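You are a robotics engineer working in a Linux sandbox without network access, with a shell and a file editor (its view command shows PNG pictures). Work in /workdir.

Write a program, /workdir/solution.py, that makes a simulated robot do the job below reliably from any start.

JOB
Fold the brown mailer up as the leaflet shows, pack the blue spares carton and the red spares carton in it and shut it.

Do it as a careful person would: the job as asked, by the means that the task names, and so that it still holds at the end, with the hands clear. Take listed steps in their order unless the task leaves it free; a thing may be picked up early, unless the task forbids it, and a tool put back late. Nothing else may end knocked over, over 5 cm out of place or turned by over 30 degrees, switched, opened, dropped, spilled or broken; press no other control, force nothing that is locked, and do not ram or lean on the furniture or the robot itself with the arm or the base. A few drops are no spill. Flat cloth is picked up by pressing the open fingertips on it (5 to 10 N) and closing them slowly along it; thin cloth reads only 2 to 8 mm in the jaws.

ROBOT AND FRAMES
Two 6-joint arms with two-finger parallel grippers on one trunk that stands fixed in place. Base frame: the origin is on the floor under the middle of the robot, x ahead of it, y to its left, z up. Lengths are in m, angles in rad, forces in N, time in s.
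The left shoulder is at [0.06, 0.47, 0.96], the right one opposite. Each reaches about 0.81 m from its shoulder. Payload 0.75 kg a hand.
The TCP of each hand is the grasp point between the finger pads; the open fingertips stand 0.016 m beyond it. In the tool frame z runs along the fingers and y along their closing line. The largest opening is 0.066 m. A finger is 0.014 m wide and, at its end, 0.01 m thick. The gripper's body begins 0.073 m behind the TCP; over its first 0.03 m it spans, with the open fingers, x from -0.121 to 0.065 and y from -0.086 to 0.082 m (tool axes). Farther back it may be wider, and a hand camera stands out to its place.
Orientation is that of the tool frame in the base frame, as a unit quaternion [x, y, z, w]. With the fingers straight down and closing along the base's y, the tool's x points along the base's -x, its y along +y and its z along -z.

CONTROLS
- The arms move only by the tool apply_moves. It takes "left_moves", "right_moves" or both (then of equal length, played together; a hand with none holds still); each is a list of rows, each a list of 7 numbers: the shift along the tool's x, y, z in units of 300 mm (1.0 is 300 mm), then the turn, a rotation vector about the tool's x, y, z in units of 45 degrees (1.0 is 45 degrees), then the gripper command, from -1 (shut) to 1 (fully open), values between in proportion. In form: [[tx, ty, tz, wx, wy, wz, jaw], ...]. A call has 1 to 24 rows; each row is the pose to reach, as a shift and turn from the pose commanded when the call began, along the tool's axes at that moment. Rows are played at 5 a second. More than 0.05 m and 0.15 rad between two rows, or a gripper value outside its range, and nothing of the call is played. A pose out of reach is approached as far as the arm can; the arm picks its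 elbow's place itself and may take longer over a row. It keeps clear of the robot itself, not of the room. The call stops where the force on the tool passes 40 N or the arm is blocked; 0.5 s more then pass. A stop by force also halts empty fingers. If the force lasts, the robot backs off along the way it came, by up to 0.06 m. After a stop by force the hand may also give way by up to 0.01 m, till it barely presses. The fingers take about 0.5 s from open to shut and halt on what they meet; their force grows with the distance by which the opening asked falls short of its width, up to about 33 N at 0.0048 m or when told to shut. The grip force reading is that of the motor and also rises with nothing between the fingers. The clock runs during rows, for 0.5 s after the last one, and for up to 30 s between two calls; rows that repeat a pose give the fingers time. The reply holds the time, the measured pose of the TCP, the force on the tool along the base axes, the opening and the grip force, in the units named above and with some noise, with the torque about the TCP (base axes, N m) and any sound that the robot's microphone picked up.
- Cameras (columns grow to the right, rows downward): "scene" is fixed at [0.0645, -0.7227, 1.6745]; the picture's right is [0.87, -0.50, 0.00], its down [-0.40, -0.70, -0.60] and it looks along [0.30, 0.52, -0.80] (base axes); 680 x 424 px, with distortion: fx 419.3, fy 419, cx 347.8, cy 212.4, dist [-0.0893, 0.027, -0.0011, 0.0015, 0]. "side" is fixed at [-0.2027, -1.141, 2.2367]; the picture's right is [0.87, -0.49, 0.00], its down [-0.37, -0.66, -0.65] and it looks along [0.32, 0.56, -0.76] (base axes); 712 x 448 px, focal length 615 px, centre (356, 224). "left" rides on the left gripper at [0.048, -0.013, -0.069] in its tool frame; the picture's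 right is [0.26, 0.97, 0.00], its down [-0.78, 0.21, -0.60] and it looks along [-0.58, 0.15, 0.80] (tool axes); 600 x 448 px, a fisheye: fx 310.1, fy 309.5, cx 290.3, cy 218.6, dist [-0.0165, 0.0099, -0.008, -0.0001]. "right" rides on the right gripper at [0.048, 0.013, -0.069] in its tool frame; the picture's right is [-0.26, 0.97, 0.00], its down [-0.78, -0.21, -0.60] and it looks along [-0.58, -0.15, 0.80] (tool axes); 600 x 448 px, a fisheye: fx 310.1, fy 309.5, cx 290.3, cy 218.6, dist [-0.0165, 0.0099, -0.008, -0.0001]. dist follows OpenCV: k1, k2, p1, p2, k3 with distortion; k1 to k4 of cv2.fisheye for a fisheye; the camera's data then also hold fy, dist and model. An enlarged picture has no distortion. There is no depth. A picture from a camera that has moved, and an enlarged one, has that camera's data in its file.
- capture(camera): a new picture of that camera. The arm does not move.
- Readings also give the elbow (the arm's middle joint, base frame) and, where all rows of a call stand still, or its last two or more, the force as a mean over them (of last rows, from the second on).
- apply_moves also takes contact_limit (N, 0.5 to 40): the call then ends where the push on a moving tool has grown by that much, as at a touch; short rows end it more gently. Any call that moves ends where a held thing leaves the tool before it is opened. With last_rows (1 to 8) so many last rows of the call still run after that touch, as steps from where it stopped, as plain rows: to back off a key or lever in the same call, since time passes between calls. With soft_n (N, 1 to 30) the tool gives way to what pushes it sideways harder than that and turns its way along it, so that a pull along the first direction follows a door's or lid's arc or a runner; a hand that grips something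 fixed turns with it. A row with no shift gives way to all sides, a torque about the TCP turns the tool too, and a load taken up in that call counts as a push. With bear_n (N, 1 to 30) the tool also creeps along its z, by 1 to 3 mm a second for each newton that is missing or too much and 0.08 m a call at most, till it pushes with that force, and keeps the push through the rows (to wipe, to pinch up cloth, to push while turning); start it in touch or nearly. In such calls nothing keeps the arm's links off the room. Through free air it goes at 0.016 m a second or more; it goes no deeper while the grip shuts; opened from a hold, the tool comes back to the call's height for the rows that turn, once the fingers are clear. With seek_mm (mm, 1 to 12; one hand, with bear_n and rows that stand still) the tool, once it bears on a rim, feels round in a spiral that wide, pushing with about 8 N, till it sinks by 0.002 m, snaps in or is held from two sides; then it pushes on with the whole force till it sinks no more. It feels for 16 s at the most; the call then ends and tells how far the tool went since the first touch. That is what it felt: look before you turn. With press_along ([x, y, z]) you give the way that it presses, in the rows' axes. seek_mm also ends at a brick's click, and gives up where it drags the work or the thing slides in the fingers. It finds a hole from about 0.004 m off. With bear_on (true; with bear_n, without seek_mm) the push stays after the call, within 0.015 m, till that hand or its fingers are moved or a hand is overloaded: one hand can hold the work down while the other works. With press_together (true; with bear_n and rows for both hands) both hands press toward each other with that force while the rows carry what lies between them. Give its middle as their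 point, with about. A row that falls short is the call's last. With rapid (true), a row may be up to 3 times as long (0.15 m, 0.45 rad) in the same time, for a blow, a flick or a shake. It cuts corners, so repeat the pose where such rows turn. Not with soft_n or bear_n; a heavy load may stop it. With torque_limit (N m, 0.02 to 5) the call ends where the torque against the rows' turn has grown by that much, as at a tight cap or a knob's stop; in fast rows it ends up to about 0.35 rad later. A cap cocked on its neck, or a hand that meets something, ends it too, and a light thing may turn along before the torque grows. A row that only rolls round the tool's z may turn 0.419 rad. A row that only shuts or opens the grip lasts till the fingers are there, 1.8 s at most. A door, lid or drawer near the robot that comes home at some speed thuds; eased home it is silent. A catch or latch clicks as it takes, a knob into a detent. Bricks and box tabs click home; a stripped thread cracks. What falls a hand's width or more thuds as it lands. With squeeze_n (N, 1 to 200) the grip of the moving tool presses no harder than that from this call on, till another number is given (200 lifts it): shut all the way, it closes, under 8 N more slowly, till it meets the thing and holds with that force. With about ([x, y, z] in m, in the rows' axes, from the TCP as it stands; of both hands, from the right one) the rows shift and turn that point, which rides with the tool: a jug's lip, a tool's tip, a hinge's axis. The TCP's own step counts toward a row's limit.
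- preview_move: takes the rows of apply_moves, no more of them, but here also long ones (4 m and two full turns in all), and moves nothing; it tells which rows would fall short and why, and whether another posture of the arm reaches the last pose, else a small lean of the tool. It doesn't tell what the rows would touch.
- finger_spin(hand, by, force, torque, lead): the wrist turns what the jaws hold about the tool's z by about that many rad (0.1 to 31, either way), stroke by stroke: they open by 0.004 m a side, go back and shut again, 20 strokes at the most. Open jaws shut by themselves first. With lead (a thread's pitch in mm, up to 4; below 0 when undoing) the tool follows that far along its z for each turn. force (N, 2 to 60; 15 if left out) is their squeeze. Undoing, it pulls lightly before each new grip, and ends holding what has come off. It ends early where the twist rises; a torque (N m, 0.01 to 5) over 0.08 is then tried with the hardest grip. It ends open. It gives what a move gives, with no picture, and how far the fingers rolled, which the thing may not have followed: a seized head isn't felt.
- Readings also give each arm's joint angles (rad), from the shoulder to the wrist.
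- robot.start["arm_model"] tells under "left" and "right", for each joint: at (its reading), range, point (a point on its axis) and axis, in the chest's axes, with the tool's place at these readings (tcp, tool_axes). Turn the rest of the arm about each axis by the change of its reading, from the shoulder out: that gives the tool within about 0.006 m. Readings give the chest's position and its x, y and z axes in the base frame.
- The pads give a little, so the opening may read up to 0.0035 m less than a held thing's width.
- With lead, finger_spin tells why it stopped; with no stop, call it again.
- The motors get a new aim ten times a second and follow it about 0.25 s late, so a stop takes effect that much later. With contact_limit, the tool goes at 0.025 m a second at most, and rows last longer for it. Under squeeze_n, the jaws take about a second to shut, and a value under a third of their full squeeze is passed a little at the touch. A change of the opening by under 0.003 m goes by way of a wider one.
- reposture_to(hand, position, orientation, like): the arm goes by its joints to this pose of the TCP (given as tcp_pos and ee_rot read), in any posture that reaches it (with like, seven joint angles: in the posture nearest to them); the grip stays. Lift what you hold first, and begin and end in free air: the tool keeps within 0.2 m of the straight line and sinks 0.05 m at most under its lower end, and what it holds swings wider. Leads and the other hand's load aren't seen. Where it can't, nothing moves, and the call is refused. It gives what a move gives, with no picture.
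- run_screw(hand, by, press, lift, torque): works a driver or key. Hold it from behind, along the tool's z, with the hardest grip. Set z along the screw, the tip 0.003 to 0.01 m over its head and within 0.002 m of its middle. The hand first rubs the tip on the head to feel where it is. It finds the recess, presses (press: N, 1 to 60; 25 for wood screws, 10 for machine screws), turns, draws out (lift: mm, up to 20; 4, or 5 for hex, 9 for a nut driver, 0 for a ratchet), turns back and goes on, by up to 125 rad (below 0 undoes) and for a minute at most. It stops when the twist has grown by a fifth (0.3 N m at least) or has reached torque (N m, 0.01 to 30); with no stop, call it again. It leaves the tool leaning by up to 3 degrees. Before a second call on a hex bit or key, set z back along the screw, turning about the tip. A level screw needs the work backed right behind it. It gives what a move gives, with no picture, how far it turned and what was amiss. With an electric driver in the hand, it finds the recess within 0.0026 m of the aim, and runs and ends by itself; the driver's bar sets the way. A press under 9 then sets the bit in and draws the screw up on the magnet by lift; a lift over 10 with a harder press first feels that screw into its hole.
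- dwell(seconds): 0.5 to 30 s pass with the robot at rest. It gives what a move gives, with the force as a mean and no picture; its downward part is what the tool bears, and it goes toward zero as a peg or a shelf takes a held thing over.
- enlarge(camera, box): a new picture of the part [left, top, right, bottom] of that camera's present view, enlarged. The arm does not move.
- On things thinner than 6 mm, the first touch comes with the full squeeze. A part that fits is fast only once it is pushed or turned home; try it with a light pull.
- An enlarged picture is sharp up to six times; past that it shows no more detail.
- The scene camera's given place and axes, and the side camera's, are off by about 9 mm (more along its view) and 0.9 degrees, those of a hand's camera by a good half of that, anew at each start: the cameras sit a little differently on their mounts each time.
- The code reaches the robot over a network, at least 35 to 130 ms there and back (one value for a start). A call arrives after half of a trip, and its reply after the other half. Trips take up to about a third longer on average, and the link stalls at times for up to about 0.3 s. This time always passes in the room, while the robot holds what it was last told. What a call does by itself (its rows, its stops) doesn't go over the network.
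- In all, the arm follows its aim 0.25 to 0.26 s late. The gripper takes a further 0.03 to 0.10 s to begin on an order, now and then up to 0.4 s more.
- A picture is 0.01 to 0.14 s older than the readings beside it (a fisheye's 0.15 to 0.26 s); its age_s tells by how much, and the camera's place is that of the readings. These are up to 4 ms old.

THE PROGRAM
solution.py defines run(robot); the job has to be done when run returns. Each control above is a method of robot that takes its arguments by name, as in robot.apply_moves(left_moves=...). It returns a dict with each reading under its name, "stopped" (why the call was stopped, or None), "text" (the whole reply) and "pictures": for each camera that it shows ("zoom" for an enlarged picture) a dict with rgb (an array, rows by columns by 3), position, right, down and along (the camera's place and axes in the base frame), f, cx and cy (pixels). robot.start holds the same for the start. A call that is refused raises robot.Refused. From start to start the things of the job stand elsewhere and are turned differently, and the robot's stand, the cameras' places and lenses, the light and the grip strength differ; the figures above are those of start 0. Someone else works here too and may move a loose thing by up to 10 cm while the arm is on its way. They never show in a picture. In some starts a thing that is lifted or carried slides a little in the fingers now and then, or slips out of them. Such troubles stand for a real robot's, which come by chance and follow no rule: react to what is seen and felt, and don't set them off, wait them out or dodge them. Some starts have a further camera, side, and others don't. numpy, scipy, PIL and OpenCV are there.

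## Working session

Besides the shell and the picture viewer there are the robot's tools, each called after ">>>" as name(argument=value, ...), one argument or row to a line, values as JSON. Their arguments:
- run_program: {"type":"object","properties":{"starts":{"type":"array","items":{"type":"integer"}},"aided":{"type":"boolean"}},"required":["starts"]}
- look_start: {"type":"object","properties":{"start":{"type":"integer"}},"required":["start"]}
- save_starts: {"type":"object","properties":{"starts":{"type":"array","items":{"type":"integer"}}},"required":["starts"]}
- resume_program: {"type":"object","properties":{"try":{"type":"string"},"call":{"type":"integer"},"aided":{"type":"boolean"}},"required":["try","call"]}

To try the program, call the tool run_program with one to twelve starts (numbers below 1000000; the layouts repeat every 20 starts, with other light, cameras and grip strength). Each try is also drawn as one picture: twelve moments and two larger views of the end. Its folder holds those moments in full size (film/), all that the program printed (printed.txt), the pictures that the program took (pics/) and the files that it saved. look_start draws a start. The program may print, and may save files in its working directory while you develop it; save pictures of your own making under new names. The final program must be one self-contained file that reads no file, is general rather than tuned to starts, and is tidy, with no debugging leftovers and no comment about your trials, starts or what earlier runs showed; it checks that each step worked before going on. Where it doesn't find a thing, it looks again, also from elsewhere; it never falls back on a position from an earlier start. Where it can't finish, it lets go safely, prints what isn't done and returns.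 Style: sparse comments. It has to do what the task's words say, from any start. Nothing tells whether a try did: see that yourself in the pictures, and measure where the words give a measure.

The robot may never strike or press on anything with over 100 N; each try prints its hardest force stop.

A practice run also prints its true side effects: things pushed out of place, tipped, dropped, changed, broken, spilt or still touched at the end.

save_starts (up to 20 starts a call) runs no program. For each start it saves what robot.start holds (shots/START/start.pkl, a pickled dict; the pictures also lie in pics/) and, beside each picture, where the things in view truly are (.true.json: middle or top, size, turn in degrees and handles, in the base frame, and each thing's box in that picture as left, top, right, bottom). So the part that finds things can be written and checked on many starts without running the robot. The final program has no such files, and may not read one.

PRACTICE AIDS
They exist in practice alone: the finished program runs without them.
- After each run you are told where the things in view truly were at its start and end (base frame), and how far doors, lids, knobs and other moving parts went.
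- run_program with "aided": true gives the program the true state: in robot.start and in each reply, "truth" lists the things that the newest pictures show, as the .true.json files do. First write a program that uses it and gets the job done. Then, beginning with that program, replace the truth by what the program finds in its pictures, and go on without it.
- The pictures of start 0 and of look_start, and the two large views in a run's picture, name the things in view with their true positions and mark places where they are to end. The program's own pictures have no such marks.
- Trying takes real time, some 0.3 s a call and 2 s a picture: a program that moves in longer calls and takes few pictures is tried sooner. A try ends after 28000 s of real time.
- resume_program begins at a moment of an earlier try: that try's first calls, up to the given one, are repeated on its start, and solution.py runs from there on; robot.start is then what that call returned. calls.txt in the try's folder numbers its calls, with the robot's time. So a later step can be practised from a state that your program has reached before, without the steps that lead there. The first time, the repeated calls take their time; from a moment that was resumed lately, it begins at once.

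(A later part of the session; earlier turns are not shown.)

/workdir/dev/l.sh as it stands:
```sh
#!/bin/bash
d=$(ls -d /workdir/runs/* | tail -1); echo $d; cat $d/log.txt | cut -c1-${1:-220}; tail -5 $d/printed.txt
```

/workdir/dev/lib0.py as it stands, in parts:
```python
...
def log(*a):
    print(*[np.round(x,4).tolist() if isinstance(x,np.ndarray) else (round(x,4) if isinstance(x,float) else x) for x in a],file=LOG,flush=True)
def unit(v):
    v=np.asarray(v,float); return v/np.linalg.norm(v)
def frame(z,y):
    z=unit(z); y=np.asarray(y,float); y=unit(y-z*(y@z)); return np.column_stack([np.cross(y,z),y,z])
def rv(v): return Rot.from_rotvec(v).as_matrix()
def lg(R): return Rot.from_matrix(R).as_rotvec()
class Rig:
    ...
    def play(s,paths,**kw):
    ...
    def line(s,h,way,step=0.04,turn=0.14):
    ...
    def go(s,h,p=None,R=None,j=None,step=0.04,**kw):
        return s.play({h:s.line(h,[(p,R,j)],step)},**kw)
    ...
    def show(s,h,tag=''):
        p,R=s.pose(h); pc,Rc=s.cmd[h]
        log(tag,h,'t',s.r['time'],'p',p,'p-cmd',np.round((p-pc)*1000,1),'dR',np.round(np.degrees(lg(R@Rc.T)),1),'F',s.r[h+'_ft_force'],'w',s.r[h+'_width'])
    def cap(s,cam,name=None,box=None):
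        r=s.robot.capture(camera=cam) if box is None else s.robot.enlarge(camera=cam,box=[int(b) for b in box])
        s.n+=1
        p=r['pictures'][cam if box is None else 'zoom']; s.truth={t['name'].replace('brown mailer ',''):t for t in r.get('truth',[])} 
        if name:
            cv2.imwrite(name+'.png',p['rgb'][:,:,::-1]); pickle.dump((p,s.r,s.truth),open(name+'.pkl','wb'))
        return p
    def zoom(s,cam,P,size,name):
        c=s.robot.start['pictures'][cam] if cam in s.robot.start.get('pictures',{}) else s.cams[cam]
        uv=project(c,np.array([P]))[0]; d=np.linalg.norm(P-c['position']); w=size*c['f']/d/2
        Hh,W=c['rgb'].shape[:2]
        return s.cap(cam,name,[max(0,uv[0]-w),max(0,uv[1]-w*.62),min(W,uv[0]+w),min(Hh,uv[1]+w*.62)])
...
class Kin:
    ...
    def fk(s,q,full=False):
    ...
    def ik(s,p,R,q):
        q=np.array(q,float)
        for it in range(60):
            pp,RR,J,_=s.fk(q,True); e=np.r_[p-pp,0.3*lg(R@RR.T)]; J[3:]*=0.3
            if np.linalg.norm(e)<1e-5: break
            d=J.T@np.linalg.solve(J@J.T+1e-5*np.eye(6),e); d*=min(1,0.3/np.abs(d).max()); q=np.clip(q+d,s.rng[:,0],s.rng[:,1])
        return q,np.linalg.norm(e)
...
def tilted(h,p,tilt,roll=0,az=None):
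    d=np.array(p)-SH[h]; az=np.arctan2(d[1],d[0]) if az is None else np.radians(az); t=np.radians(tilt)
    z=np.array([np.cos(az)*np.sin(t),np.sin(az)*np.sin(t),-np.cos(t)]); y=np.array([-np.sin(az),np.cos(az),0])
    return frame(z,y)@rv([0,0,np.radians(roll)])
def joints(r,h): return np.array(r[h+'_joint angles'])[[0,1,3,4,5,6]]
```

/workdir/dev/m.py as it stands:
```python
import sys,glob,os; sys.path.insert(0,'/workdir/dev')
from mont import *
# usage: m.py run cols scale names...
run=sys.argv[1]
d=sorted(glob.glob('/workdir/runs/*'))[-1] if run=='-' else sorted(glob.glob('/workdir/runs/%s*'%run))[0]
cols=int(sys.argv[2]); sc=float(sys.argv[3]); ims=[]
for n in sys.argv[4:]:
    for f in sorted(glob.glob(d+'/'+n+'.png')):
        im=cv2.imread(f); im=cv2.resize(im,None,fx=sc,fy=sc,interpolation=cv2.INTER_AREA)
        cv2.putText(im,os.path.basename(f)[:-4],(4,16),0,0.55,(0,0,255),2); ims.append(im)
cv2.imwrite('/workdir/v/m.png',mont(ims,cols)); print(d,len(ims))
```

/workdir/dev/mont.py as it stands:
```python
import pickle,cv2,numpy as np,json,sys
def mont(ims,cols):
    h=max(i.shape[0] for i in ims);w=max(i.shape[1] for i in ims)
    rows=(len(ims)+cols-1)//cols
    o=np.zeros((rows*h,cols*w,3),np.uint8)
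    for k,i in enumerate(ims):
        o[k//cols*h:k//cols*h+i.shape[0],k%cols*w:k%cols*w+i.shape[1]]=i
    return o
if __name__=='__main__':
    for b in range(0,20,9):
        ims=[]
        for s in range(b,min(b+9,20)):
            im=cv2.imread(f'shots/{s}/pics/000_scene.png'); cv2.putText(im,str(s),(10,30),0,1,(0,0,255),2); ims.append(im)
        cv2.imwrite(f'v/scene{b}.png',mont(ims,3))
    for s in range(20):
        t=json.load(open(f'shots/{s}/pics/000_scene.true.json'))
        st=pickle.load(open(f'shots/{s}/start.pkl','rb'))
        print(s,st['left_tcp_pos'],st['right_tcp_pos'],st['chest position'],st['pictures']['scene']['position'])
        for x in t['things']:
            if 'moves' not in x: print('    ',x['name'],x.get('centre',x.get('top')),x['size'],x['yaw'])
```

View /workdir/start0/pics/000_scene.png

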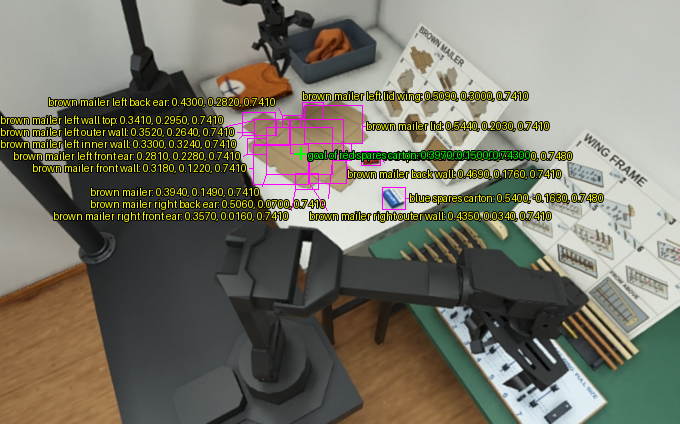

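View /workdir/v/leaf.png

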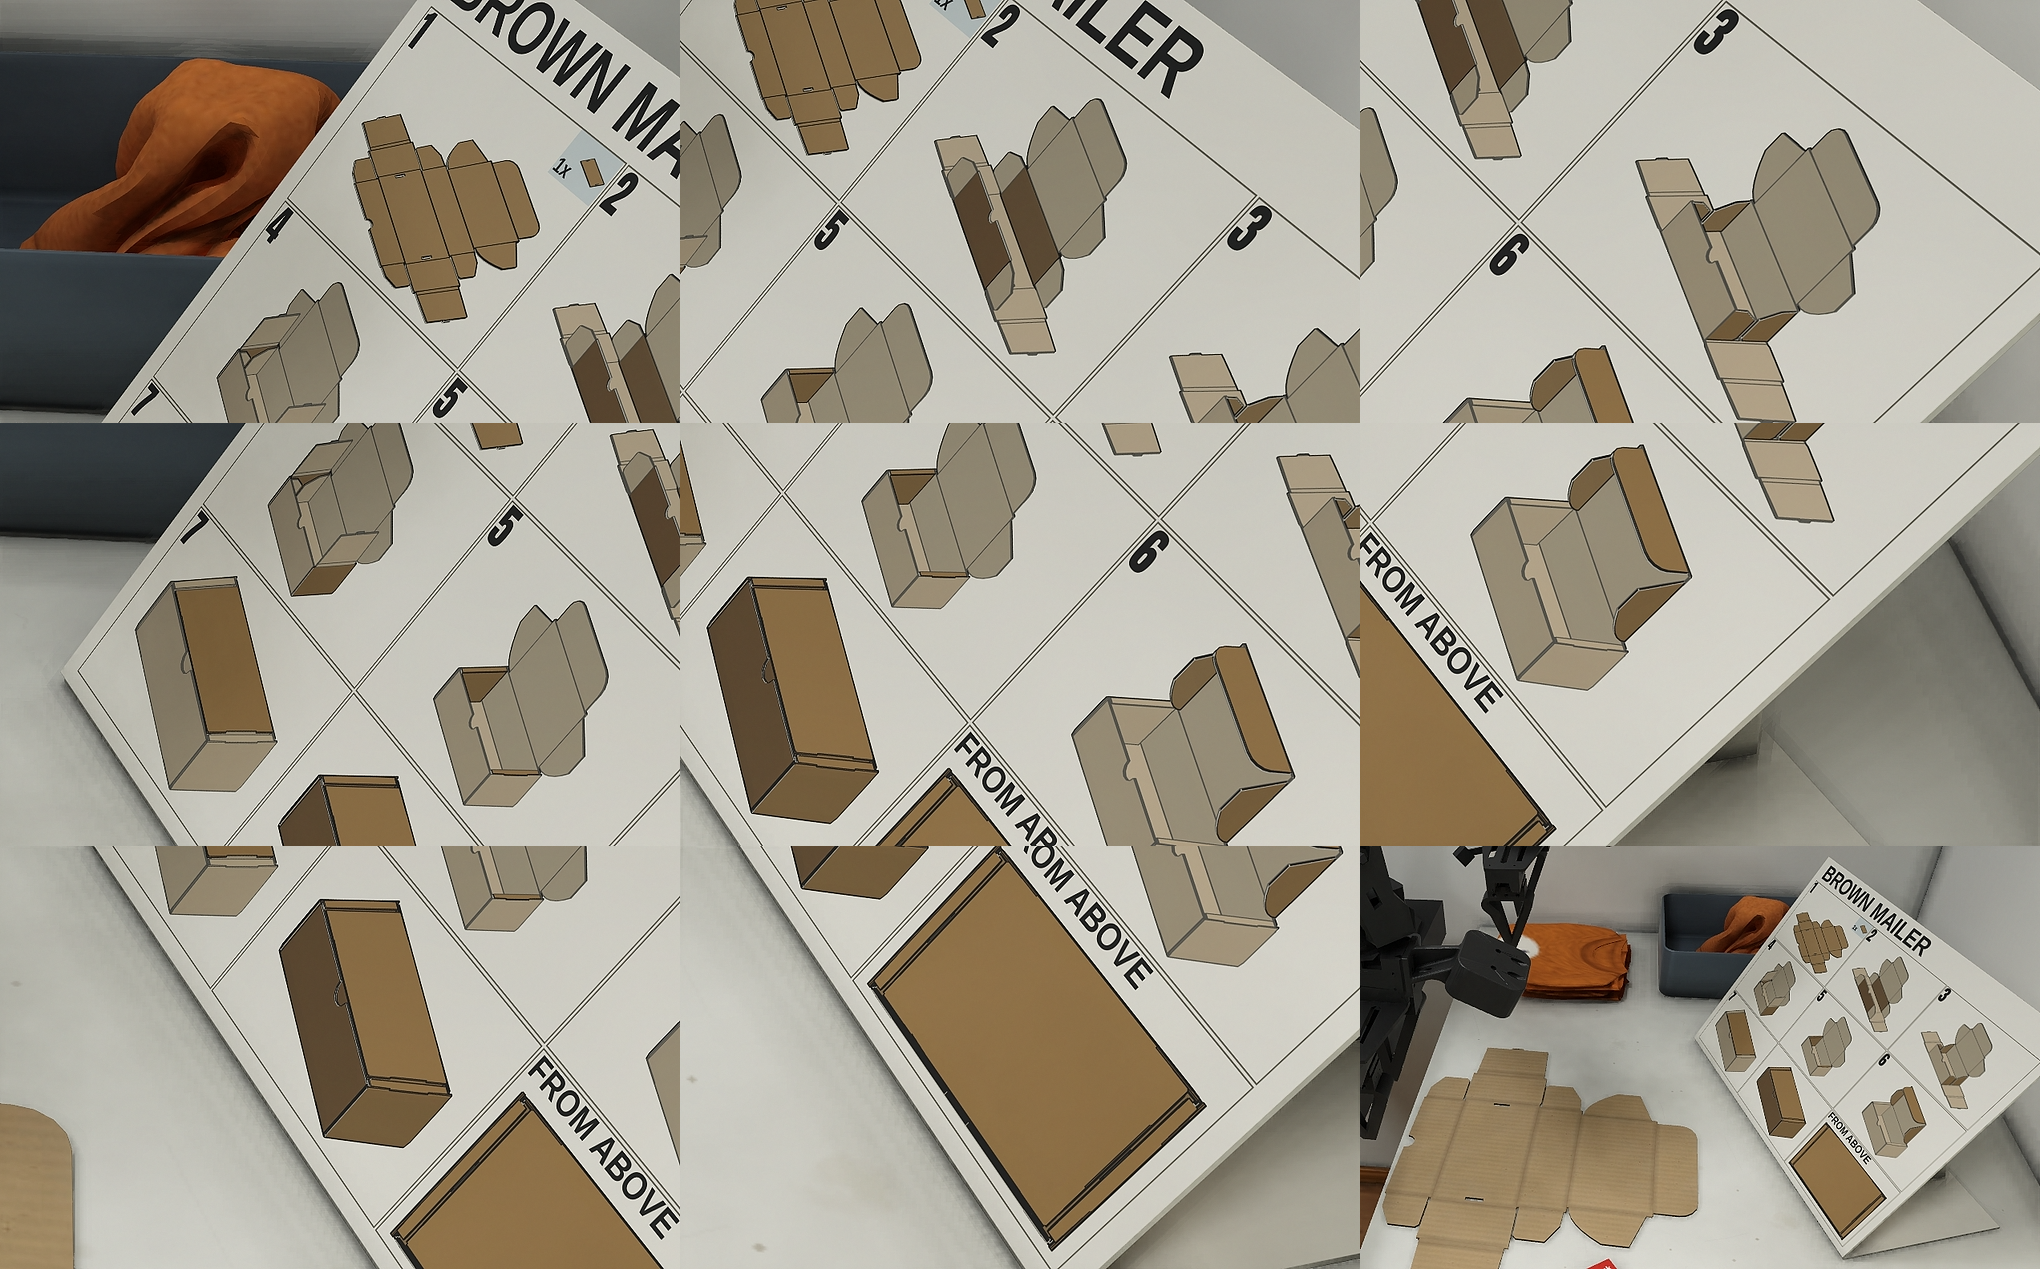

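View /workdir/v/blank.png

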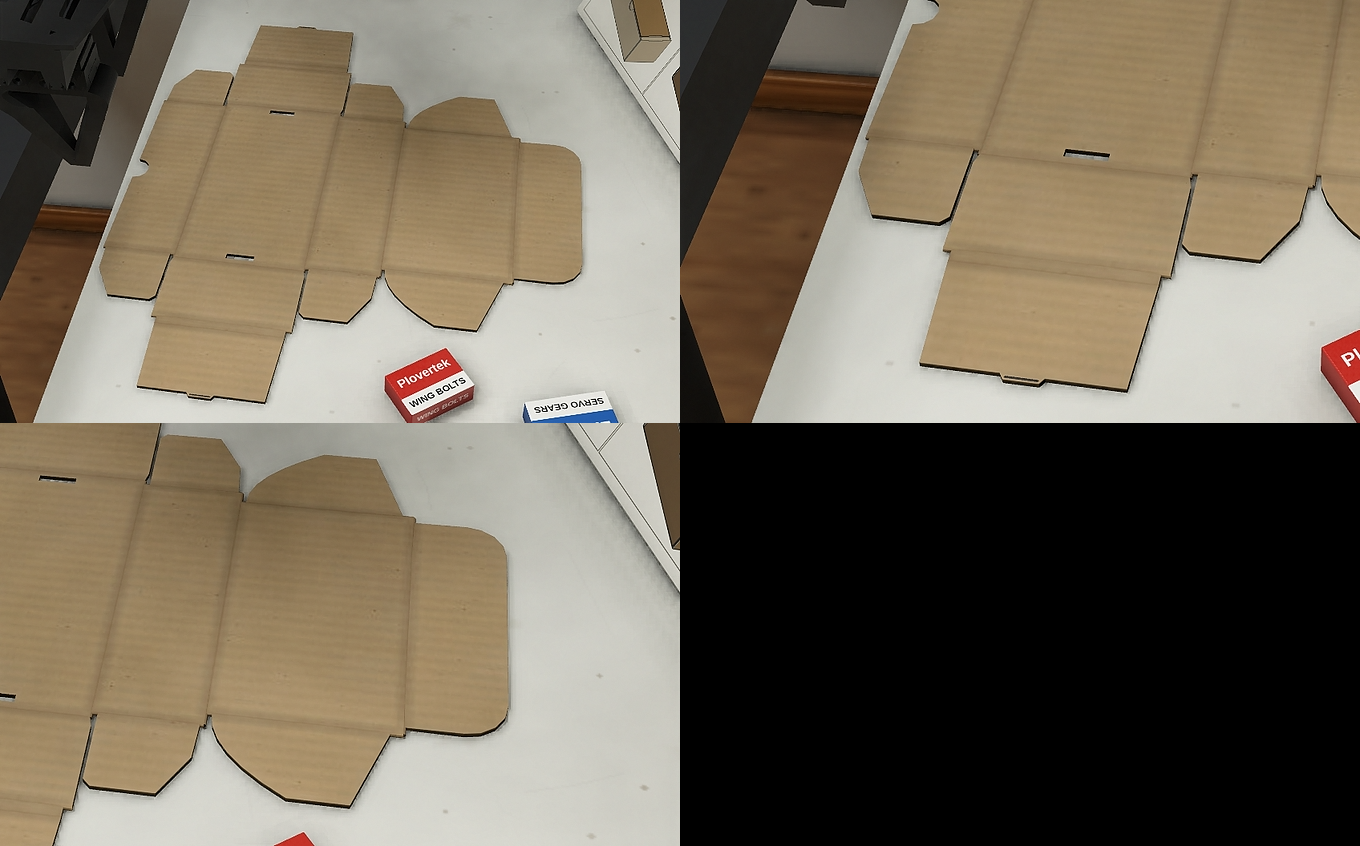

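```bash
cd /workdir; python3 -c "
import json
d=json.load(open('shots/0/pics/000_scene.true.json'))
for t in d['things']:
    print({k:v for k,v in t.items() if k!='box'})
" | cut -c1-330
```

```text
{'name': 'brown mailer', 'centre': [0.394, 0.149, 0.741], 'size': [0.186, 0.103, 0.003], 'yaw': -70.0, 'tilt': 0, 'foot_top_z': [0.74, 0.743]}
{'name': 'blue spares carton', 'centre': [0.54, -0.163, 0.748], 'size': [0.056, 0.04, 0.017], 'yaw': 89.0, 'tilt': 0, 'foot_top_z': [0.74, 0.757]}
{'name': 'brown mailer inside', 'top': [0.397, 0.15, 0.743], 'size': [0.142, 0.076], 'yaw': -70.0}
{'name': 'red spares carton', 'centre': [0.564, -0.001, 0.748], 'size': [0.05, 0.036, 0.017], 'yaw': 158.0, 'tilt': 0, 'foot_top_z': [0.74, 0.757]}
{'name': 'brown mailer left outer wall', 'centre': [0.352, 0.264, 0.741], 'moves': 'turns', 'axis': [0.94, 0.34, 0.0], 'pivot': [0.362, 0.237, 0.741], 'now': -0.0, 'shut_open': [90.0, 0.0]}
{'name': 'brown mailer left back ear', 'centre': [0.43, 0.282, 0.741], 'handles': [[0.42, 0.296, 0.741]], 'moves': 'turns', 'axis': [0.94, 0.34, 0.0], 'pivot': [0.439, 0.261, 0.741], 'now': 0.0, 'shut_open': [90.0, 0.0]}
{'name': 'brown mailer left wall top', 'centre': [0.341, 0.295, 0.741], 'moves': 'turns', 'axis': [0.94, 0.34, 0.0], 'pivot': [0.342, 0.291, 0.741], 'now': -0.0, 'shut_open': [90.0, 0.0]}
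{'name': 'brown mailer back wall', 'centre': [0.469, 0.176, 0.741], 'moves': 'turns', 'axis': [0.34, -0.94, 0.0], 'pivot': [0.442, 0.167, 0.741], 'now': -0.0, 'shut_open': [90.0, 0.0]}
{'name': 'brown mailer left inner wall', 'centre': [0.33, 0.324, 0.741], 'handles': [[0.323, 0.344, 0.741]], 'moves': 'turns', 'axis': [0.94, 0.34, 0.0], 'pivot': [0.34, 0.298, 0.741], 'now': -0.0, 'shut_open': [90.0, 0.0]}
{'name': 'brown mailer left front ear', 'centre': [0.281, 0.228, 0.741], 'handles': [[0.279, 0.245, 0.741]], 'moves': 'turns', 'axis': [0.94, 0.34, 0.0], 'pivot': [0.287, 0.206, 0.741], 'now': -0.0, 'shut_open': [90.0, 0.0]}
{'name': 'brown mailer front wall', 'centre': [0.318, 0.122, 0.741], 'moves': 'turns', 'axis': [-0.34, 0.94, 0.0], 'pivot': [0.345, 0.131, 0.741], 'now': 0.0, 'shut_open': [90.0, 0.0]}
{'name': 'brown mailer left lid wing', 'centre': [0.509, 0.3, 0.741], 'handles': [[0.512, 0.323, 0.741]], 'moves': 'turns', 'axis': [0.94, 0.34, 0.0], 'pivot': [0.514, 0.28, 0.741], 'now': 0.0, 'shut_open': [90.0, 0.0]}
{'name': 'brown mailer lid', 'centre': [0.544, 0.203, 0.741], 'moves': 'turns', 'axis': [0.34, -0.94, 0.0], 'pivot': [0.497, 0.186, 0.741], 'now': -0.0, 'shut_open': [90.0, 0.0]}
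{'name': 'brown mailer right back ear', 'centre': [0.506, 0.07, 0.741], 'handles': [[0.508, 0.053, 0.741]], 'moves': 'turns', 'axis': [-0.94, -0.34, 0.0], 'pivot': [0.501, 0.092, 0.741], 'now': 0.0, 'shut_open': [90.0, 0.0]}
{'name': 'brown mailer right outer wall', 'centre': [0.435, 0.034, 0.741], 'moves': 'turns', 'axis': [-0.94, -0.34, 0.0], 'pivot': [0.425, 0.061, 0.741], 'now': -0.0, 'shut_open': [90.0, 0.0]}
{'name': 'brown mailer right front ear', 'centre': [0.357, 0.016, 0.741], 'handles': [[0.367, 0.002, 0.741]], 'moves': 'turns', 'axis': [-0.94, -0.34, 0.0], 'pivot': [0.348, 0.037, 0.741], 'now': -0.0, 'shut_open': [90.0, 0.0]}
```

```bash
cd /workdir; python3 dev/m.py 005 3 0.8 'c00' 'c03' 'c06' 'c11' 'c14' 'c18'; cat dev/e1.py | head -30; python3 - <<'E'
import pickle,numpy as np,json
for s in range(20):
    st=pickle.load(open(f'/workdir/shots/{s}/start.pkl','rb'))
    T={}
    import glob
    for f in glob.glob(f'/workdir/shots/{s}/pics/*.true.json'):
        for t in json.load(open(f))['things']: T[t['name']]=t
    m=T['brown mailer']; b=T.get('blue spares carton'); r=T.get('red spares carton')
    print(s,np.round(st['left_tcp_pos'],2),np.round(st['right_tcp_pos'],2),m['centre'][:2],m['yaw']+90,b and b['centre'][:2],r and r['centre'][:2],np.round(st['pictures']['scene']['position'],2),'side' in st['pictures'])
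E
```

```text
/workdir/runs/005_start13 6
def run(robot):
    g=Rig(robot)
    P=np.array([0.42,-0.15,1.05])
    c=robot.start['pictures']['scene']; d=unit(P-c['position'])
    z=unit(np.array([0,0,-1.])-d*(-d[2]))
    side=np.cross(z,d)
    for i,(y,j) in enumerate([(side,1),(side,-1),(d,-1),(-d,-1)]):
        y0=np.array([0,1,0.])
        if i<2 and y@g.cmd['right'][1][:,1]<-0.5: y=-y
        R=frame(z,y)
        if i==3: break
        g.go('right',P,R,j); g.go('right'); g.show('right')
        g.zoom('scene',P-R[:,2]*0.04,0.25,'g%d'%i); g.zoom('scene',P-R[:,2]*0.01,0.09,'h%d'%i)
        g.cap('right','c%d'%i)
0 [0.39 0.24 0.99] [ 0.35 -0.68  1.04] [0.394, 0.149] 20.0 [0.54, -0.163] [0.564, -0.001] [ 0.06 -0.72  1.67] True
1 [0.43 0.3  0.99] [ 0.36 -0.67  0.99] [0.385, 0.196] 5.0 [0.545, -0.174] [0.545, -0.029] [ 0.42 -0.95  1.5 ] True
2 [0.41 0.21 0.97] [ 0.32 -0.15  1.04] [0.348, 0.133] 35.0 [0.419, -0.15] [0.581, -0.14] [-0.05 -0.92  2.07] True
3 [0.36 0.21 1.02] [ 0.43 -0.74  0.94] [0.448, 0.164] 19.0 [0.406, -0.142] [0.627, -0.076] [ 0.02 -0.77  1.66] True
4 [0.27 0.11 1.06] [ 0.39 -0.15  0.94] [0.318, 0.09] -1.0 [0.46, -0.129] [0.529, -0.168] [ 0.26 -1.29  1.77] True
5 [0.37 0.2  1.01] [ 0.32 -0.15  1.03] [0.338, 0.092] -2.0 [0.583, -0.125] [0.487, -0.104] [ 0.49 -0.57  1.4 ] True
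6 [0.42 0.28 0.97] [ 0.43 -0.75  0.95] [0.434, 0.153] 145.0 [0.379, -0.137] [0.558, -0.118] [-0.1  -0.62  1.75] True
7 [0.38 0.16 0.97] [ 0.41 -0.2   0.97] [0.308, 0.064] 6.0 [0.46, -0.127] [0.559, -0.122] [-0.09 -0.2   1.56] True
8 [0.35 0.23 1.05] [ 0.37 -0.66  1.01] [0.347, 0.131] -28.0 [0.654, 0.114] [0.64, -0.074] [ 0.13 -0.68  1.72] True
9 [0.33 0.12 1.03] [ 0.32 -0.72  0.99] [0.367, 0.092] -18.0 [0.489, -0.146] [0.575, -0.145] [ 0.16 -0.91  1.54] True
10 [0.28 0.07 1.04] [ 0.35 -0.22  1.04] [0.32, -0.004] -14.0 [0.668, -0.161] [0.494, -0.201] [-0.07 -0.58  1.84] True
11 [0.34 0.11 1.04] [ 0.44 -0.28  0.98] [0.382, 0.07] -18.0 [0.423, -0.163] [0.667, -0.187] [ 0.65 -0.53  1.5 ] True
12 [0.35 0.23 1.07] [ 0.34 -0.08  1.  ] [0.404, 0.206] -4.0 [0.524, -0.104] [0.569, 0.0] [-0.19 -0.74  2.01] True
13 [0.34 0.09 1.  ] [ 0.31 -0.17  1.07] [0.317, 0.032] 12.0 [0.61, -0.041] [0.58, -0.141] [ 0.3  -0.62  1.47] True
14 [0.39 0.14 0.97] [ 0.37 -0.19  1.01] [0.394, 0.075] 147.0 [0.564, -0.021] [0.545, -0.152] [ 0.37 -0.71  1.33] True
15 [0.36 0.21 0.98] [ 0.35 -0.69  1.  ] [0.354, 0.132] -29.0 [0.46, -0.1] [0.611, -0.092] [-0.09 -0.58  1.69] True
16 [0.27 0.11 1.07] [ 0.32 -0.72  1.02] [0.316, 0.06] 8.0 [0.68, -0.157] [0.618, -0.053] [-0.22 -0.78  1.97] True
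17 [0.33 0.12 1.02] [ 0.3  -0.74  1.07] [0.37, 0.008] 137.0 [0.591, -0.102] [0.666, -0.18] [-0.06  0.4   2.04] True
18 [0.39 0.23 0.97] [ 0.34 -0.7   1.03] [0.386, 0.131] 21.0 [0.57, -0.094] [0.68, -0.167] [ 0.24 -0.94  1.58] True
19 [0.33 0.13 1.03] [ 0.4  -0.21  0.98] [0.351, 0.015] 25.0 [0.625, -0.107] [0.524, -0.144] [ 0.86 -0.46  1.41] True
```

View /workdir/v/m.png

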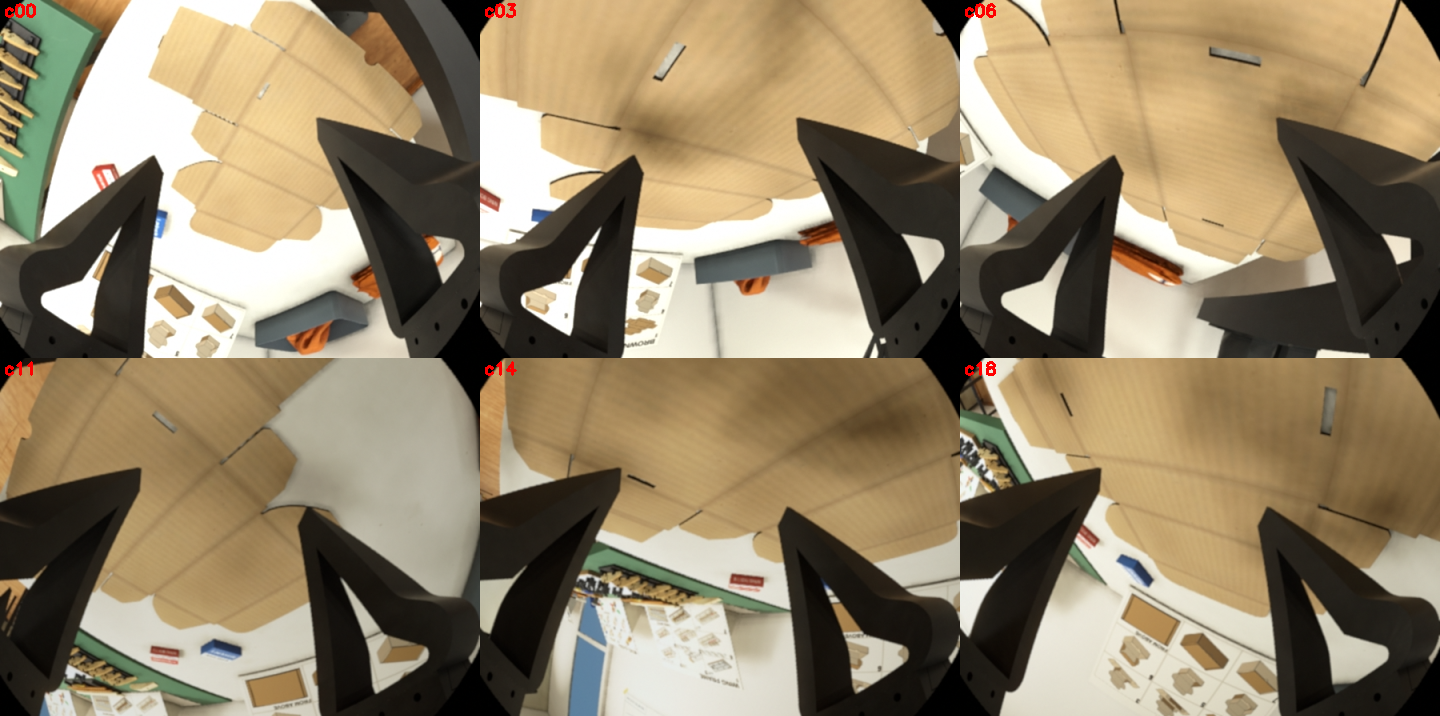

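```bash
cd /workdir/v; cat > ../dev/t5.py <<'E'
import glob
exec(open('../dev/lib0.py').read())
st=pickle.load(open('../shots/13/start.pkl','rb'))
print(st.keys()); print(st['arm_model']['left'])
for f in sorted(glob.glob('../runs/005*/c??.pkl'))[::2]:
    c,r,tr=pickle.load(open(f,'rb')); n=int(f[-6:-4]); h='right' if n<10 else 'left'
    K=Kin(st,h); p,R=K.fk(joints(r,h))
    print(n,((p-r[h+'_tcp_pos'])*1000).round(1),np.degrees(lg(R@Rot.from_quat(r[h+'_ee_rot']).as_matrix().T)).round(2),r[h+'_joint angles'])
print({k:v for k,v in r.items() if k not in('text',)}); print(r['text']); print({k:v for k,v in c.items() if k!='rgb'})
E
python3 ../dev/t5.py
```

```text
dict_keys(['stopped', 'text', 'time', 'left_tcp_pos', 'left_ee_rot', 'left_ft_force', 'left_ft_torque', 'left_width', 'left_finger_force', 'left_joint angles', 'left_elbow', 'right_tcp_pos', 'right_ee_rot', 'right_ft_force', 'right_ft_torque', 'right_width', 'right_finger_force', 'right_joint angles', 'right_elbow', 'chest position', 'chest axes', 'pictures', 'arm_model'])
{'at': [0.93026, 0.40788, 0.0, 1.21841, -0.00017, 1.54078, 0.9238], 'range': [[-3.05433, 3.05433], [-1.81514, 1.22173], [0.0, 0.0], [0.03491, 3.10669], [-3.05433, 3.05433], [-1.8326, 2.19911], [-3.05433, 3.05433]], 'point': [[0.06, 0.47, -0.048], [0.06, 0.47, 0.0], [0.06, 0.47, 0.0], [0.1638, 0.3308, 0.2518], [0.2831, 0.1707, 0.2407], [0.3428, 0.0906, 0.2351], [0.3412, 0.0928, 0.1304]], 'axis': [[0.0, 0.0, -1.0], [0.8018, 0.5976, 0.0], [0.0, 0.0, 0.0], [0.8018, 0.5976, 0.0], [-0.5967, 0.8005, 0.0555], [0.8018, 0.5976, 0.0002], [0.0151, -0.0206, 0.9997]], 'slides': [False, False, False, False, False, False, False], 'tcp': [0.3398, 0.0947, 0.0355], 'tool_axes': [[-0.9999, 0.0054, 0.0144], [0.0057, 0.9998, 0.0205], [-0.0143, 0.0206, -0.9997]]}
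0 [0.2 0.  0.3] [ 0.08 -0.07  0.02] [0.953, 0.389, 0.0, 1.398, 0.0, 1.358, 0.005]
2 [-0.3  0.7 -0. ] [ 0.12 -0.09  0.11] [0.955, 0.6, 0.0, 1.56, 0.002, 0.97, -0.002]
4 [0.3 0.1 0.3] [ 0.02 -0.05 -0.04] [1.07, 0.67, 0.0, 1.574, -0.007, 0.377, 0.002]
6 [-0.  -0.3 -0.7] [-0.11  0.   -0.02] [1.023, 0.559, 0.0, 1.815, -0.021, 0.26, -1.021]
8 [ 0.1 -0.1  0.1] [-0.07  0.    0.03] [0.991, 0.503, 0.0, 1.943, 2.503, 0.04, -2.642]
10 [-0.5 -0.2 -0.2] [ 0.05  0.   -0.13] [0.866, 0.239, 0.0, 1.628, 0.005, 1.278, 0.003]
12 [ 0.2  0.1 -0.1] [-0.01 -0.15  0.02] [0.866, 0.476, 0.0, 1.794, 0.005, 0.859, 0.002]
14 [-0.1 -0.1  0.2] [0.04 0.05 0.07] [1.019, 0.527, 0.0, 1.834, -0.012, 0.26, 0.014]
16 [-0.1 -0.1 -0.2] [0.03 0.06 0.02] [0.955, 0.442, 0.0, 2.032, 0.009, 0.155, 1.037]
18 [-0.2 -0.2  0.1] [-0.08 -0.01 -0.06] [0.969, 0.422, 0.0, 2.086, -0.997, 0.052, 1.761]
{'stopped': None, 'time': 61.5, 'left_tcp_pos': [0.3326, 0.0891, 0.8034], 'left_ee_rot': [0.09, 0.95, -0.213, 0.209], 'left_ft_force': [3.6, -6.1, -5.2], 'left_ft_torque': [0.12, -0.06, 0.02], 'left_width': 0.0658, 'left_finger_force': 0.1, 'left_joint angles': [0.969, 0.422, 0.0, 2.086, -0.997, 0.052, 1.761], 'left_elbow': [0.1597, 0.324, 1.2077], 'left hand out of reach, approached as far as the arm can': "row 1 (row 1: the arm can't take that pose from this posture; short by 0.025 m and 0.122 rad)", 'right_tcp_pos': [0.2658, -0.0997, 0.8267], 'right_ee_rot': [-0.536, 0.803, 0.109, 0.238], 'right_ft_force': [1.6, 2.4, -3.2], 'right_ft_torque': [0.03, 0.0, -0.01], 'right_width': 0.0659, 'right_finger_force': 0.1, 'right_joint angles': [1.077, 0.265, 0.0, 2.204, 2.944, -0.148, -3.056], 'right_elbow': [0.1236, -0.352, 1.2344], "left joints allow a turn about the tool's z of": [5.411, -1.396], 'chest position': [-0.0001, -0.0001,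 0.9601], 'chest axes': [[1.0, 0.0, 0.0], [0.0, 1.0, 0.0], [0.0, 0.0, 1.0]], 'truth': [{'name': 'brown mailer', 'centre': [0.317, 0.032, 0.741], 'size': [0.186, 0.103, 0.003], 'yaw': -78.0, 'tilt': 0, 'foot_top_z': [0.74, 0.743]}, {'name': 'blue spares carton', 'centre': [0.61, -0.041, 0.748], 'size': [0.056, 0.04, 0.017], 'yaw': 20.0, 'tilt': 0, 'foot_top_z': [0.74, 0.757]}, {'name': 'brown mailer inside', 'top': [0.32, 0.033, 0.743], 'size': [0.142, 0.076], 'yaw': -78.0}, {'name': 'red spares carton', 'centre': [0.58, -0.141, 0.748], 'size': [0.05, 0.036, 0.017], 'yaw': -134.0, 'tilt': 0, 'foot_top_z': [0.74, 0.757]}, {'name': 'brown mailer right front ear', 'centre': [0.263, -0.095, 0.741], 'handles': [[0.27, -0.11, 0.741]], 'moves': 'turns', 'axis': [-0.98, -0.21, 0.0], 'pivot': [0.256, -0.073, 0.741], 'now': -0.0, 'shut_open': [90.0, 0.0]}, {'name': 'brown mailer left outer wall', 'centre': [0.291, 0.152, 0.741], 'moves': 'turns', 'axis': [0.98, 0.21, 0.0], 'pivot': [0.297, 0.123, 0.741], 'now': -0.0, 'shut_open': [90.0, 0.0]}, {'name': 'brown mailer back wall', 'centre': [0.395, 0.049, 0.741], 'moves': 'turns', 'axis': [0.21, -0.98, 0.0], 'pivot': [0.367, 0.043, 0.741], 'now': -0.0, 'shut_open': [90.0, 0.0]}, {'name': 'brown mailer left back ear', 'centre': [0.37, 0.158, 0.741], 'handles': [[0.363, 0.174, 0.741]], 'moves': 'turns', 'axis': [0.98, 0.21, 0.0], 'pivot': [0.377, 0.137, 0.741], 'now': 0.0, 'shut_open': [90.0, 0.0]}, {'name': 'brown mailer right outer wall', 'centre': [0.342, -0.088, 0.741], 'moves': 'turns', 'axis': [-0.98, -0.21, 0.0], 'pivot': [0.336, -0.059, 0.741], 'now': -0.0, 'shut_open': [90.0, 0.0]}, {'name': 'brown mailer right wall top', 'centre': [0.349, -0.12, 0.741], 'moves': 'turns', 'axis': [-0.98, -0.21, 0.0], 'pivot': [0.348, -0.116, 0.741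], 'now': -0.0, 'shut_open': [90.0, 0.0]}, {'name': 'brown mailer left wall top', 'centre': [0.284, 0.183, 0.741], 'moves': 'turns', 'axis': [0.98, 0.21, 0.0], 'pivot': [0.285, 0.18, 0.741], 'now': -0.0, 'shut_open': [90.0, 0.0]}, {'name': 'brown mailer front wall', 'centre': [0.238, 0.015, 0.741], 'moves': 'turns', 'axis': [-0.21, 0.98, 0.0], 'pivot': [0.266, 0.021, 0.741], 'now': 0.0, 'shut_open': [90.0, 0.0]}, {'name': 'brown mailer right inner wall', 'centre': [0.355, -0.15, 0.741], 'handles': [[0.36, -0.171, 0.741]], 'moves': 'turns', 'axis': [-0.98, -0.21, 0.0], 'pivot': [0.35, -0.123, 0.741], 'now': -0.0, 'shut_open': [90.0, 0.0]}, {'name': 'brown mailer left front ear', 'centre': [0.216, 0.125, 0.741], 'handles': [[0.216, 0.143, 0.741]], 'moves': 'turns', 'axis': [0.98, 0.21, 0.0], 'pivot': [0.218, 0.103, 0.741], 'now': -0.0, 'shut_open': [90.0, 0.0]}, {'name': 'brown mailer left inner wall', 'centre': [0.278, 0.214, 0.741], 'handles': [[0.273, 0.234, 0.741]], 'moves': 'turns', 'axis': [0.98, 0.21, 0.0], 'pivot': [0.284, 0.186, 0.741], 'now': -0.0, 'shut_open': [90.0, 0.0]}, {'name': 'brown mailer lid', 'centre': [0.472, 0.065, 0.741], 'moves': 'turns', 'axis': [0.21, -0.98, 0.0], 'pivot': [0.424, 0.055, 0.741], 'now': -0.0, 'shut_open': [90.0, 0.0]}], 'pictures': {}}
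time: 61.5
left_tcp_pos: [0.3326, 0.0891, 0.8034]
left_ee_rot: [0.09, 0.95, -0.213, 0.209]
left_ft_force: [3.6, -6.1, -5.2]
left_ft_torque: [0.12, -0.06, 0.02]
left_width: 0.0658
left_finger_force: 0.1
left_joint angles: [0.969, 0.422, 0.0, 2.086, -0.997, 0.052, 1.761]
left_elbow: [0.1597, 0.324, 1.2077]
left hand out of reach, approached as far as the arm can: row 1 (row 1: the arm can't take that pose from this posture; short by 0.025 m and 0.122 rad)
right_tcp_pos: [0.2658, -0.0997, 0.8267]
right_ee_rot: [-0.536, 0.803, 0.109, 0.238]
right_ft_force: [1.6, 2.4, -3.2]
right_ft_torque: [0.03, 0.0, -0.01]
right_width: 0.0659
right_finger_force: 0.1
right_joint angles: [1.077, 0.265, 0.0, 2.204, 2.944, -0.148, -3.056]
right_elbow: [0.1236, -0.352, 1.2344]
left joints allow a turn about the tool's z of: [5.411, -1.396]
chest position: [-0.0001, -0.0001, 0.9601]
chest axes: [[1.0, 0.0, 0.0], [0.0, 1.0, 0.0], [0.0, 0.0, 1.0]]
{'position': array([0.2617, 0.1123, 0.8446]), 'right': array([ 0.0237,  0.8836, -0.4677]), 'down': array([0.5347, 0.3841, 0.7527]), 'along': array([ 0.8447, -0.2679, -0.4634]), 'f': 310.1, 'cx': 290.3, 'cy': 218.6, 'fy': 309.5, 'dist': array([-0.0165,  0.0099, -0.008 , -0.0001]), 'model': 'fisheye', 'age_s': 0.222}
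```

```bash
cd /workdir; mkdir -p src
cat > dev/e4.py <<'E'
def run(robot):
    g=Rig(robot); K={h:Kin(robot.start,h) for h in H}
    P={'left':np.array([.30,.25,1.0]),'right':np.array([.30,-.22,1.0])}
    for h in H:
        R=tilted(h,P[h],0)
        g.r=robot.reposture_to(hand=h,position=P[h].tolist(),orientation=Rot.from_matrix(R).as_quat().tolist()); g.cmd[h]=(P[h],R)
        log(g.r['text'][:200].replace('\n','|')); g.show(h)
    rng=np.random.default_rng(1); q={h:joints(g.r,h) for h in H}; data=[]
    for k in range(26):
        paths={}
        for h,s in zip(H,(1,-1)):
            if k%2==0:
                p=np.array([rng.uniform(.26,.42),rng.uniform(.17,.27) if s>0 else rng.uniform(-.2,-.1),rng.uniform(.83,.95)])
                R=tilted(h,p,rng.uniform(-5,25),rng.uniform(-50,50))@rv([rng.uniform(-.3,.3),0,0])
                paths[h]=g.line(h,[(p,R,-1 if k%4 else 1)],0.03)
            else:
                p,R=g.cmd[h]; p=p+unit(rng.normal(size=3))*rng.choice([.003,.008,.02])
                paths[h]=g.line(h,[(p,R,None)],0.004)
        g.play(paths)
        for h in H:
            qs=[]
            for p,R,j in paths[h]:
                q[h],e=K[h].ik(p,R,q[h]); qs.append(q[h])
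            data.append((h,np.array(qs),joints(g.r,h),g.r[h+'_ft_force']))
            if k%2==0 and k<16: g.cap(h,'c%s%02d'%(h[0],k))
        if any('reach' in x for x in g.r): log(k,'REACH')
    pickle.dump(data,open('track.pkl','wb'))
    c=robot.start['pictures']['scene']; P=np.array([0.42,-0.15,0.95]); d=unit(P-c['position'])
    z=unit(np.array([0,0,-1.])); side=unit(np.cross(z,d)); dh=np.cross(side,z)
    for i,(y,j) in enumerate([(side,1),(side,-1),(dh,-1)]):
        if y[1]<0: y=-y
        R=frame(z,y); g.go('right',P,R,j); g.go('right'); g.zoom('scene',P-R[:,2]*0.09,0.45,'g%d'%i)
E
cat dev/lib0.py dev/lib1.py dev/lib2.py dev/e4.py > solution.py
```

```text
(no output)
```

>>> run_program(
  starts=[19],
  aided=true,
)

```text
start 19: the program ran to its end; ended at 60 s after 53 calls; force stops 0; side effects: none; picture: runs/012_start19/film.png
truly, at the start (base frame, m): brown mailer middle [0.351, 0.015, 0.741], turned -65.0 degrees; blue spares carton middle [0.625, -0.107, 0.748], turned 157.0 degrees; brown mailer inside top [0.354, 0.017, 0.743], turned -65.0 degrees; red spares carton middle [0.524, -0.144, 0.748], turned -38.0 degrees; brown mailer right inner wall middle [0.429, -0.154, 0.741], turned to -0.0 degrees (shut 90.0, open 0.0); brown mailer right wall top middle [0.416, -0.126, 0.741], turned to -0.0 degrees (shut 90.0, open 0.0); brown mailer right outer wall middle [0.402, -0.096, 0.741], turned to -0.0 degrees (shut 90.0, open 0.0); brown mailer right front ear middle [0.326, -0.12, 0.741], turned to -0.0 degrees (shut 90.0, open 0.0); fifth rib middle [0.459, -0.373, 0.762], turned 0.0 degrees; third rib middle [0.491, -0.369, 0.762], turned 0.0 degrees; brown mailer left outer wall middle [0.3, 0.126, 0.741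], turned to -0.0 degrees (shut 90.0, open 0.0); brown mailer right back ear middle [0.47, -0.054, 0.741], turned to 0.0 degrees (shut 90.0, open 0.0); brown mailer left wall top middle [0.286, 0.156, 0.741], turned to -0.0 degrees (shut 90.0, open 0.0); brown mailer left back ear middle [0.376, 0.15, 0.741], turned to 0.0 degrees (shut 90.0, open 0.0); brown mailer left inner wall middle [0.273, 0.184, 0.741], turned to -0.0 degrees (shut 90.0, open 0.0); seventh rib middle [0.523, -0.377, 0.762], turned 0.0 degrees
truly, at the end (base frame, m): brown mailer middle [0.351, 0.015, 0.741], turned -65.0 degrees; blue spares carton middle [0.625, -0.107, 0.748], turned 157.0 degrees; brown mailer inside top [0.354, 0.017, 0.743], turned -65.0 degrees; red spares carton middle [0.524, -0.144, 0.748], turned -38.0 degrees; brown mailer left inner wall middle [0.273, 0.184, 0.741], turned to -0.0 degrees (shut 90.0, open 0.0); brown mailer left wall top middle [0.286, 0.156, 0.741], turned to -0.0 degrees (shut 90.0, open 0.0); brown mailer left outer wall middle [0.3, 0.126, 0.741], turned to -0.0 degrees (shut 90.0, open 0.0); brown mailer left front ear middle [0.232, 0.084, 0.741], turned to -0.0 degrees (shut 90.0, open 0.0); brown mailer left back ear middle [0.376, 0.15, 0.741], turned to 0.0 degrees (shut 90.0, open 0.0); brown mailer right inner wall middle [0.429, -0.154, 0.741], turned to -0.0 degrees (shut 90.0, open 0.0); brown mailer right wall top middle [0.416, -0.126, 0.741], turned to -0.0 degrees (shut 90.0, open 0.0); brown mailer right outer wall middle [0.402, -0.096, 0.741], turned to -0.0 degrees (shut 90.0, open 0.0); brown mailer right front ear middle [0.326, -0.12, 0.741], turned to -0.0 degrees (shut 90.0, open 0.0); brown mailer left lid wing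 middle [0.453, 0.175, 0.741], turned to 0.0 degrees (shut 90.0, open 0.0); brown mailer right back ear middle [0.47, -0.054, 0.741], turned to 0.0 degrees (shut 90.0, open 0.0); brown mailer front wall middle [0.278, -0.019, 0.741], turned to 0.0 degrees (shut 90.0, open 0.0)
truly, parts that move: brown mailer right inner wall turns from 90 (shut) to 0 (open) degrees: -0 at the start, -0 to -0 on the way, -0 at the end; brown mailer right wall top turns from 90 (shut) to 0 (open) degrees: -0 at the start, -0 to -0 on the way, -0 at the end; brown mailer right outer wall turns from 90 (shut) to 0 (open) degrees: -0 at the start, -0 to -0 on the way, -0 at the end; brown mailer right front ear turns from 90 (shut) to 0 (open) degrees: -0 at the start, -0 to -0 on the way, -0 at the end; brown mailer left outer wall turns from 90 (shut) to 0 (open) degrees: -0 at the start, -0 to -0 on the way, -0 at the end; brown mailer right back ear turns from 90 (shut) to 0 (open) degrees: 0 at the start, 0 to 0 on the way, 0 at the end; brown mailer left wall top turns from 90 (shut) to 0 (open) degrees: -0 at the start, -0 to -0 on the way, -0 at the end; brown mailer left back ear turns from 90 (shut) to 0 (open) degrees: 0 at the start, 0 to 0 on the way, 0 at the end
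```

```bash
cd /workdir; dev/l.sh; tail -1 runs/012*/calls.txt; python3 dev/m.py - 2 1 'g?'
```

```text
/workdir/runs/012_start19
time: 1.5|left_tcp_pos: [0.2996, 0.2488, 0.9931]|left_ee_rot: [0.362, 0.932, 0.005, -0.011]|left_ft_force: [6.0, -6.3, 1.1]|left_ft_torque: [0.12, 0.01, 0.04]|left_width: 0.0659|left_finger_force: 0.1
 left t 1.5 p [0.2996, 0.2488, 0.9931] p-cmd [-0.4, -1.2, -6.9] dR [1.0, 1.0, 0.1] F [6.0, -6.3, 1.1] w 0.0659
time: 2.7|left_tcp_pos: [0.2991, 0.2493, 0.9928]|left_ee_rot: [0.363, 0.932, 0.004, -0.011]|left_ft_force: [5.4, -5.7, 0.3]|left_ft_torque: [0.09, 0.02, 0.08]|left_width: 0.0659|left_finger_force: 0.0
 right t 2.7 p [0.3021, -0.2211, 0.9921] p-cmd [2.1, -1.1, -7.9] dR [-1.1, 1.0, -0.6] F [6.8, 6.6, 0.8] w 0.0659
53 59.7 s enlarge
/workdir/runs/012_start19 3
```

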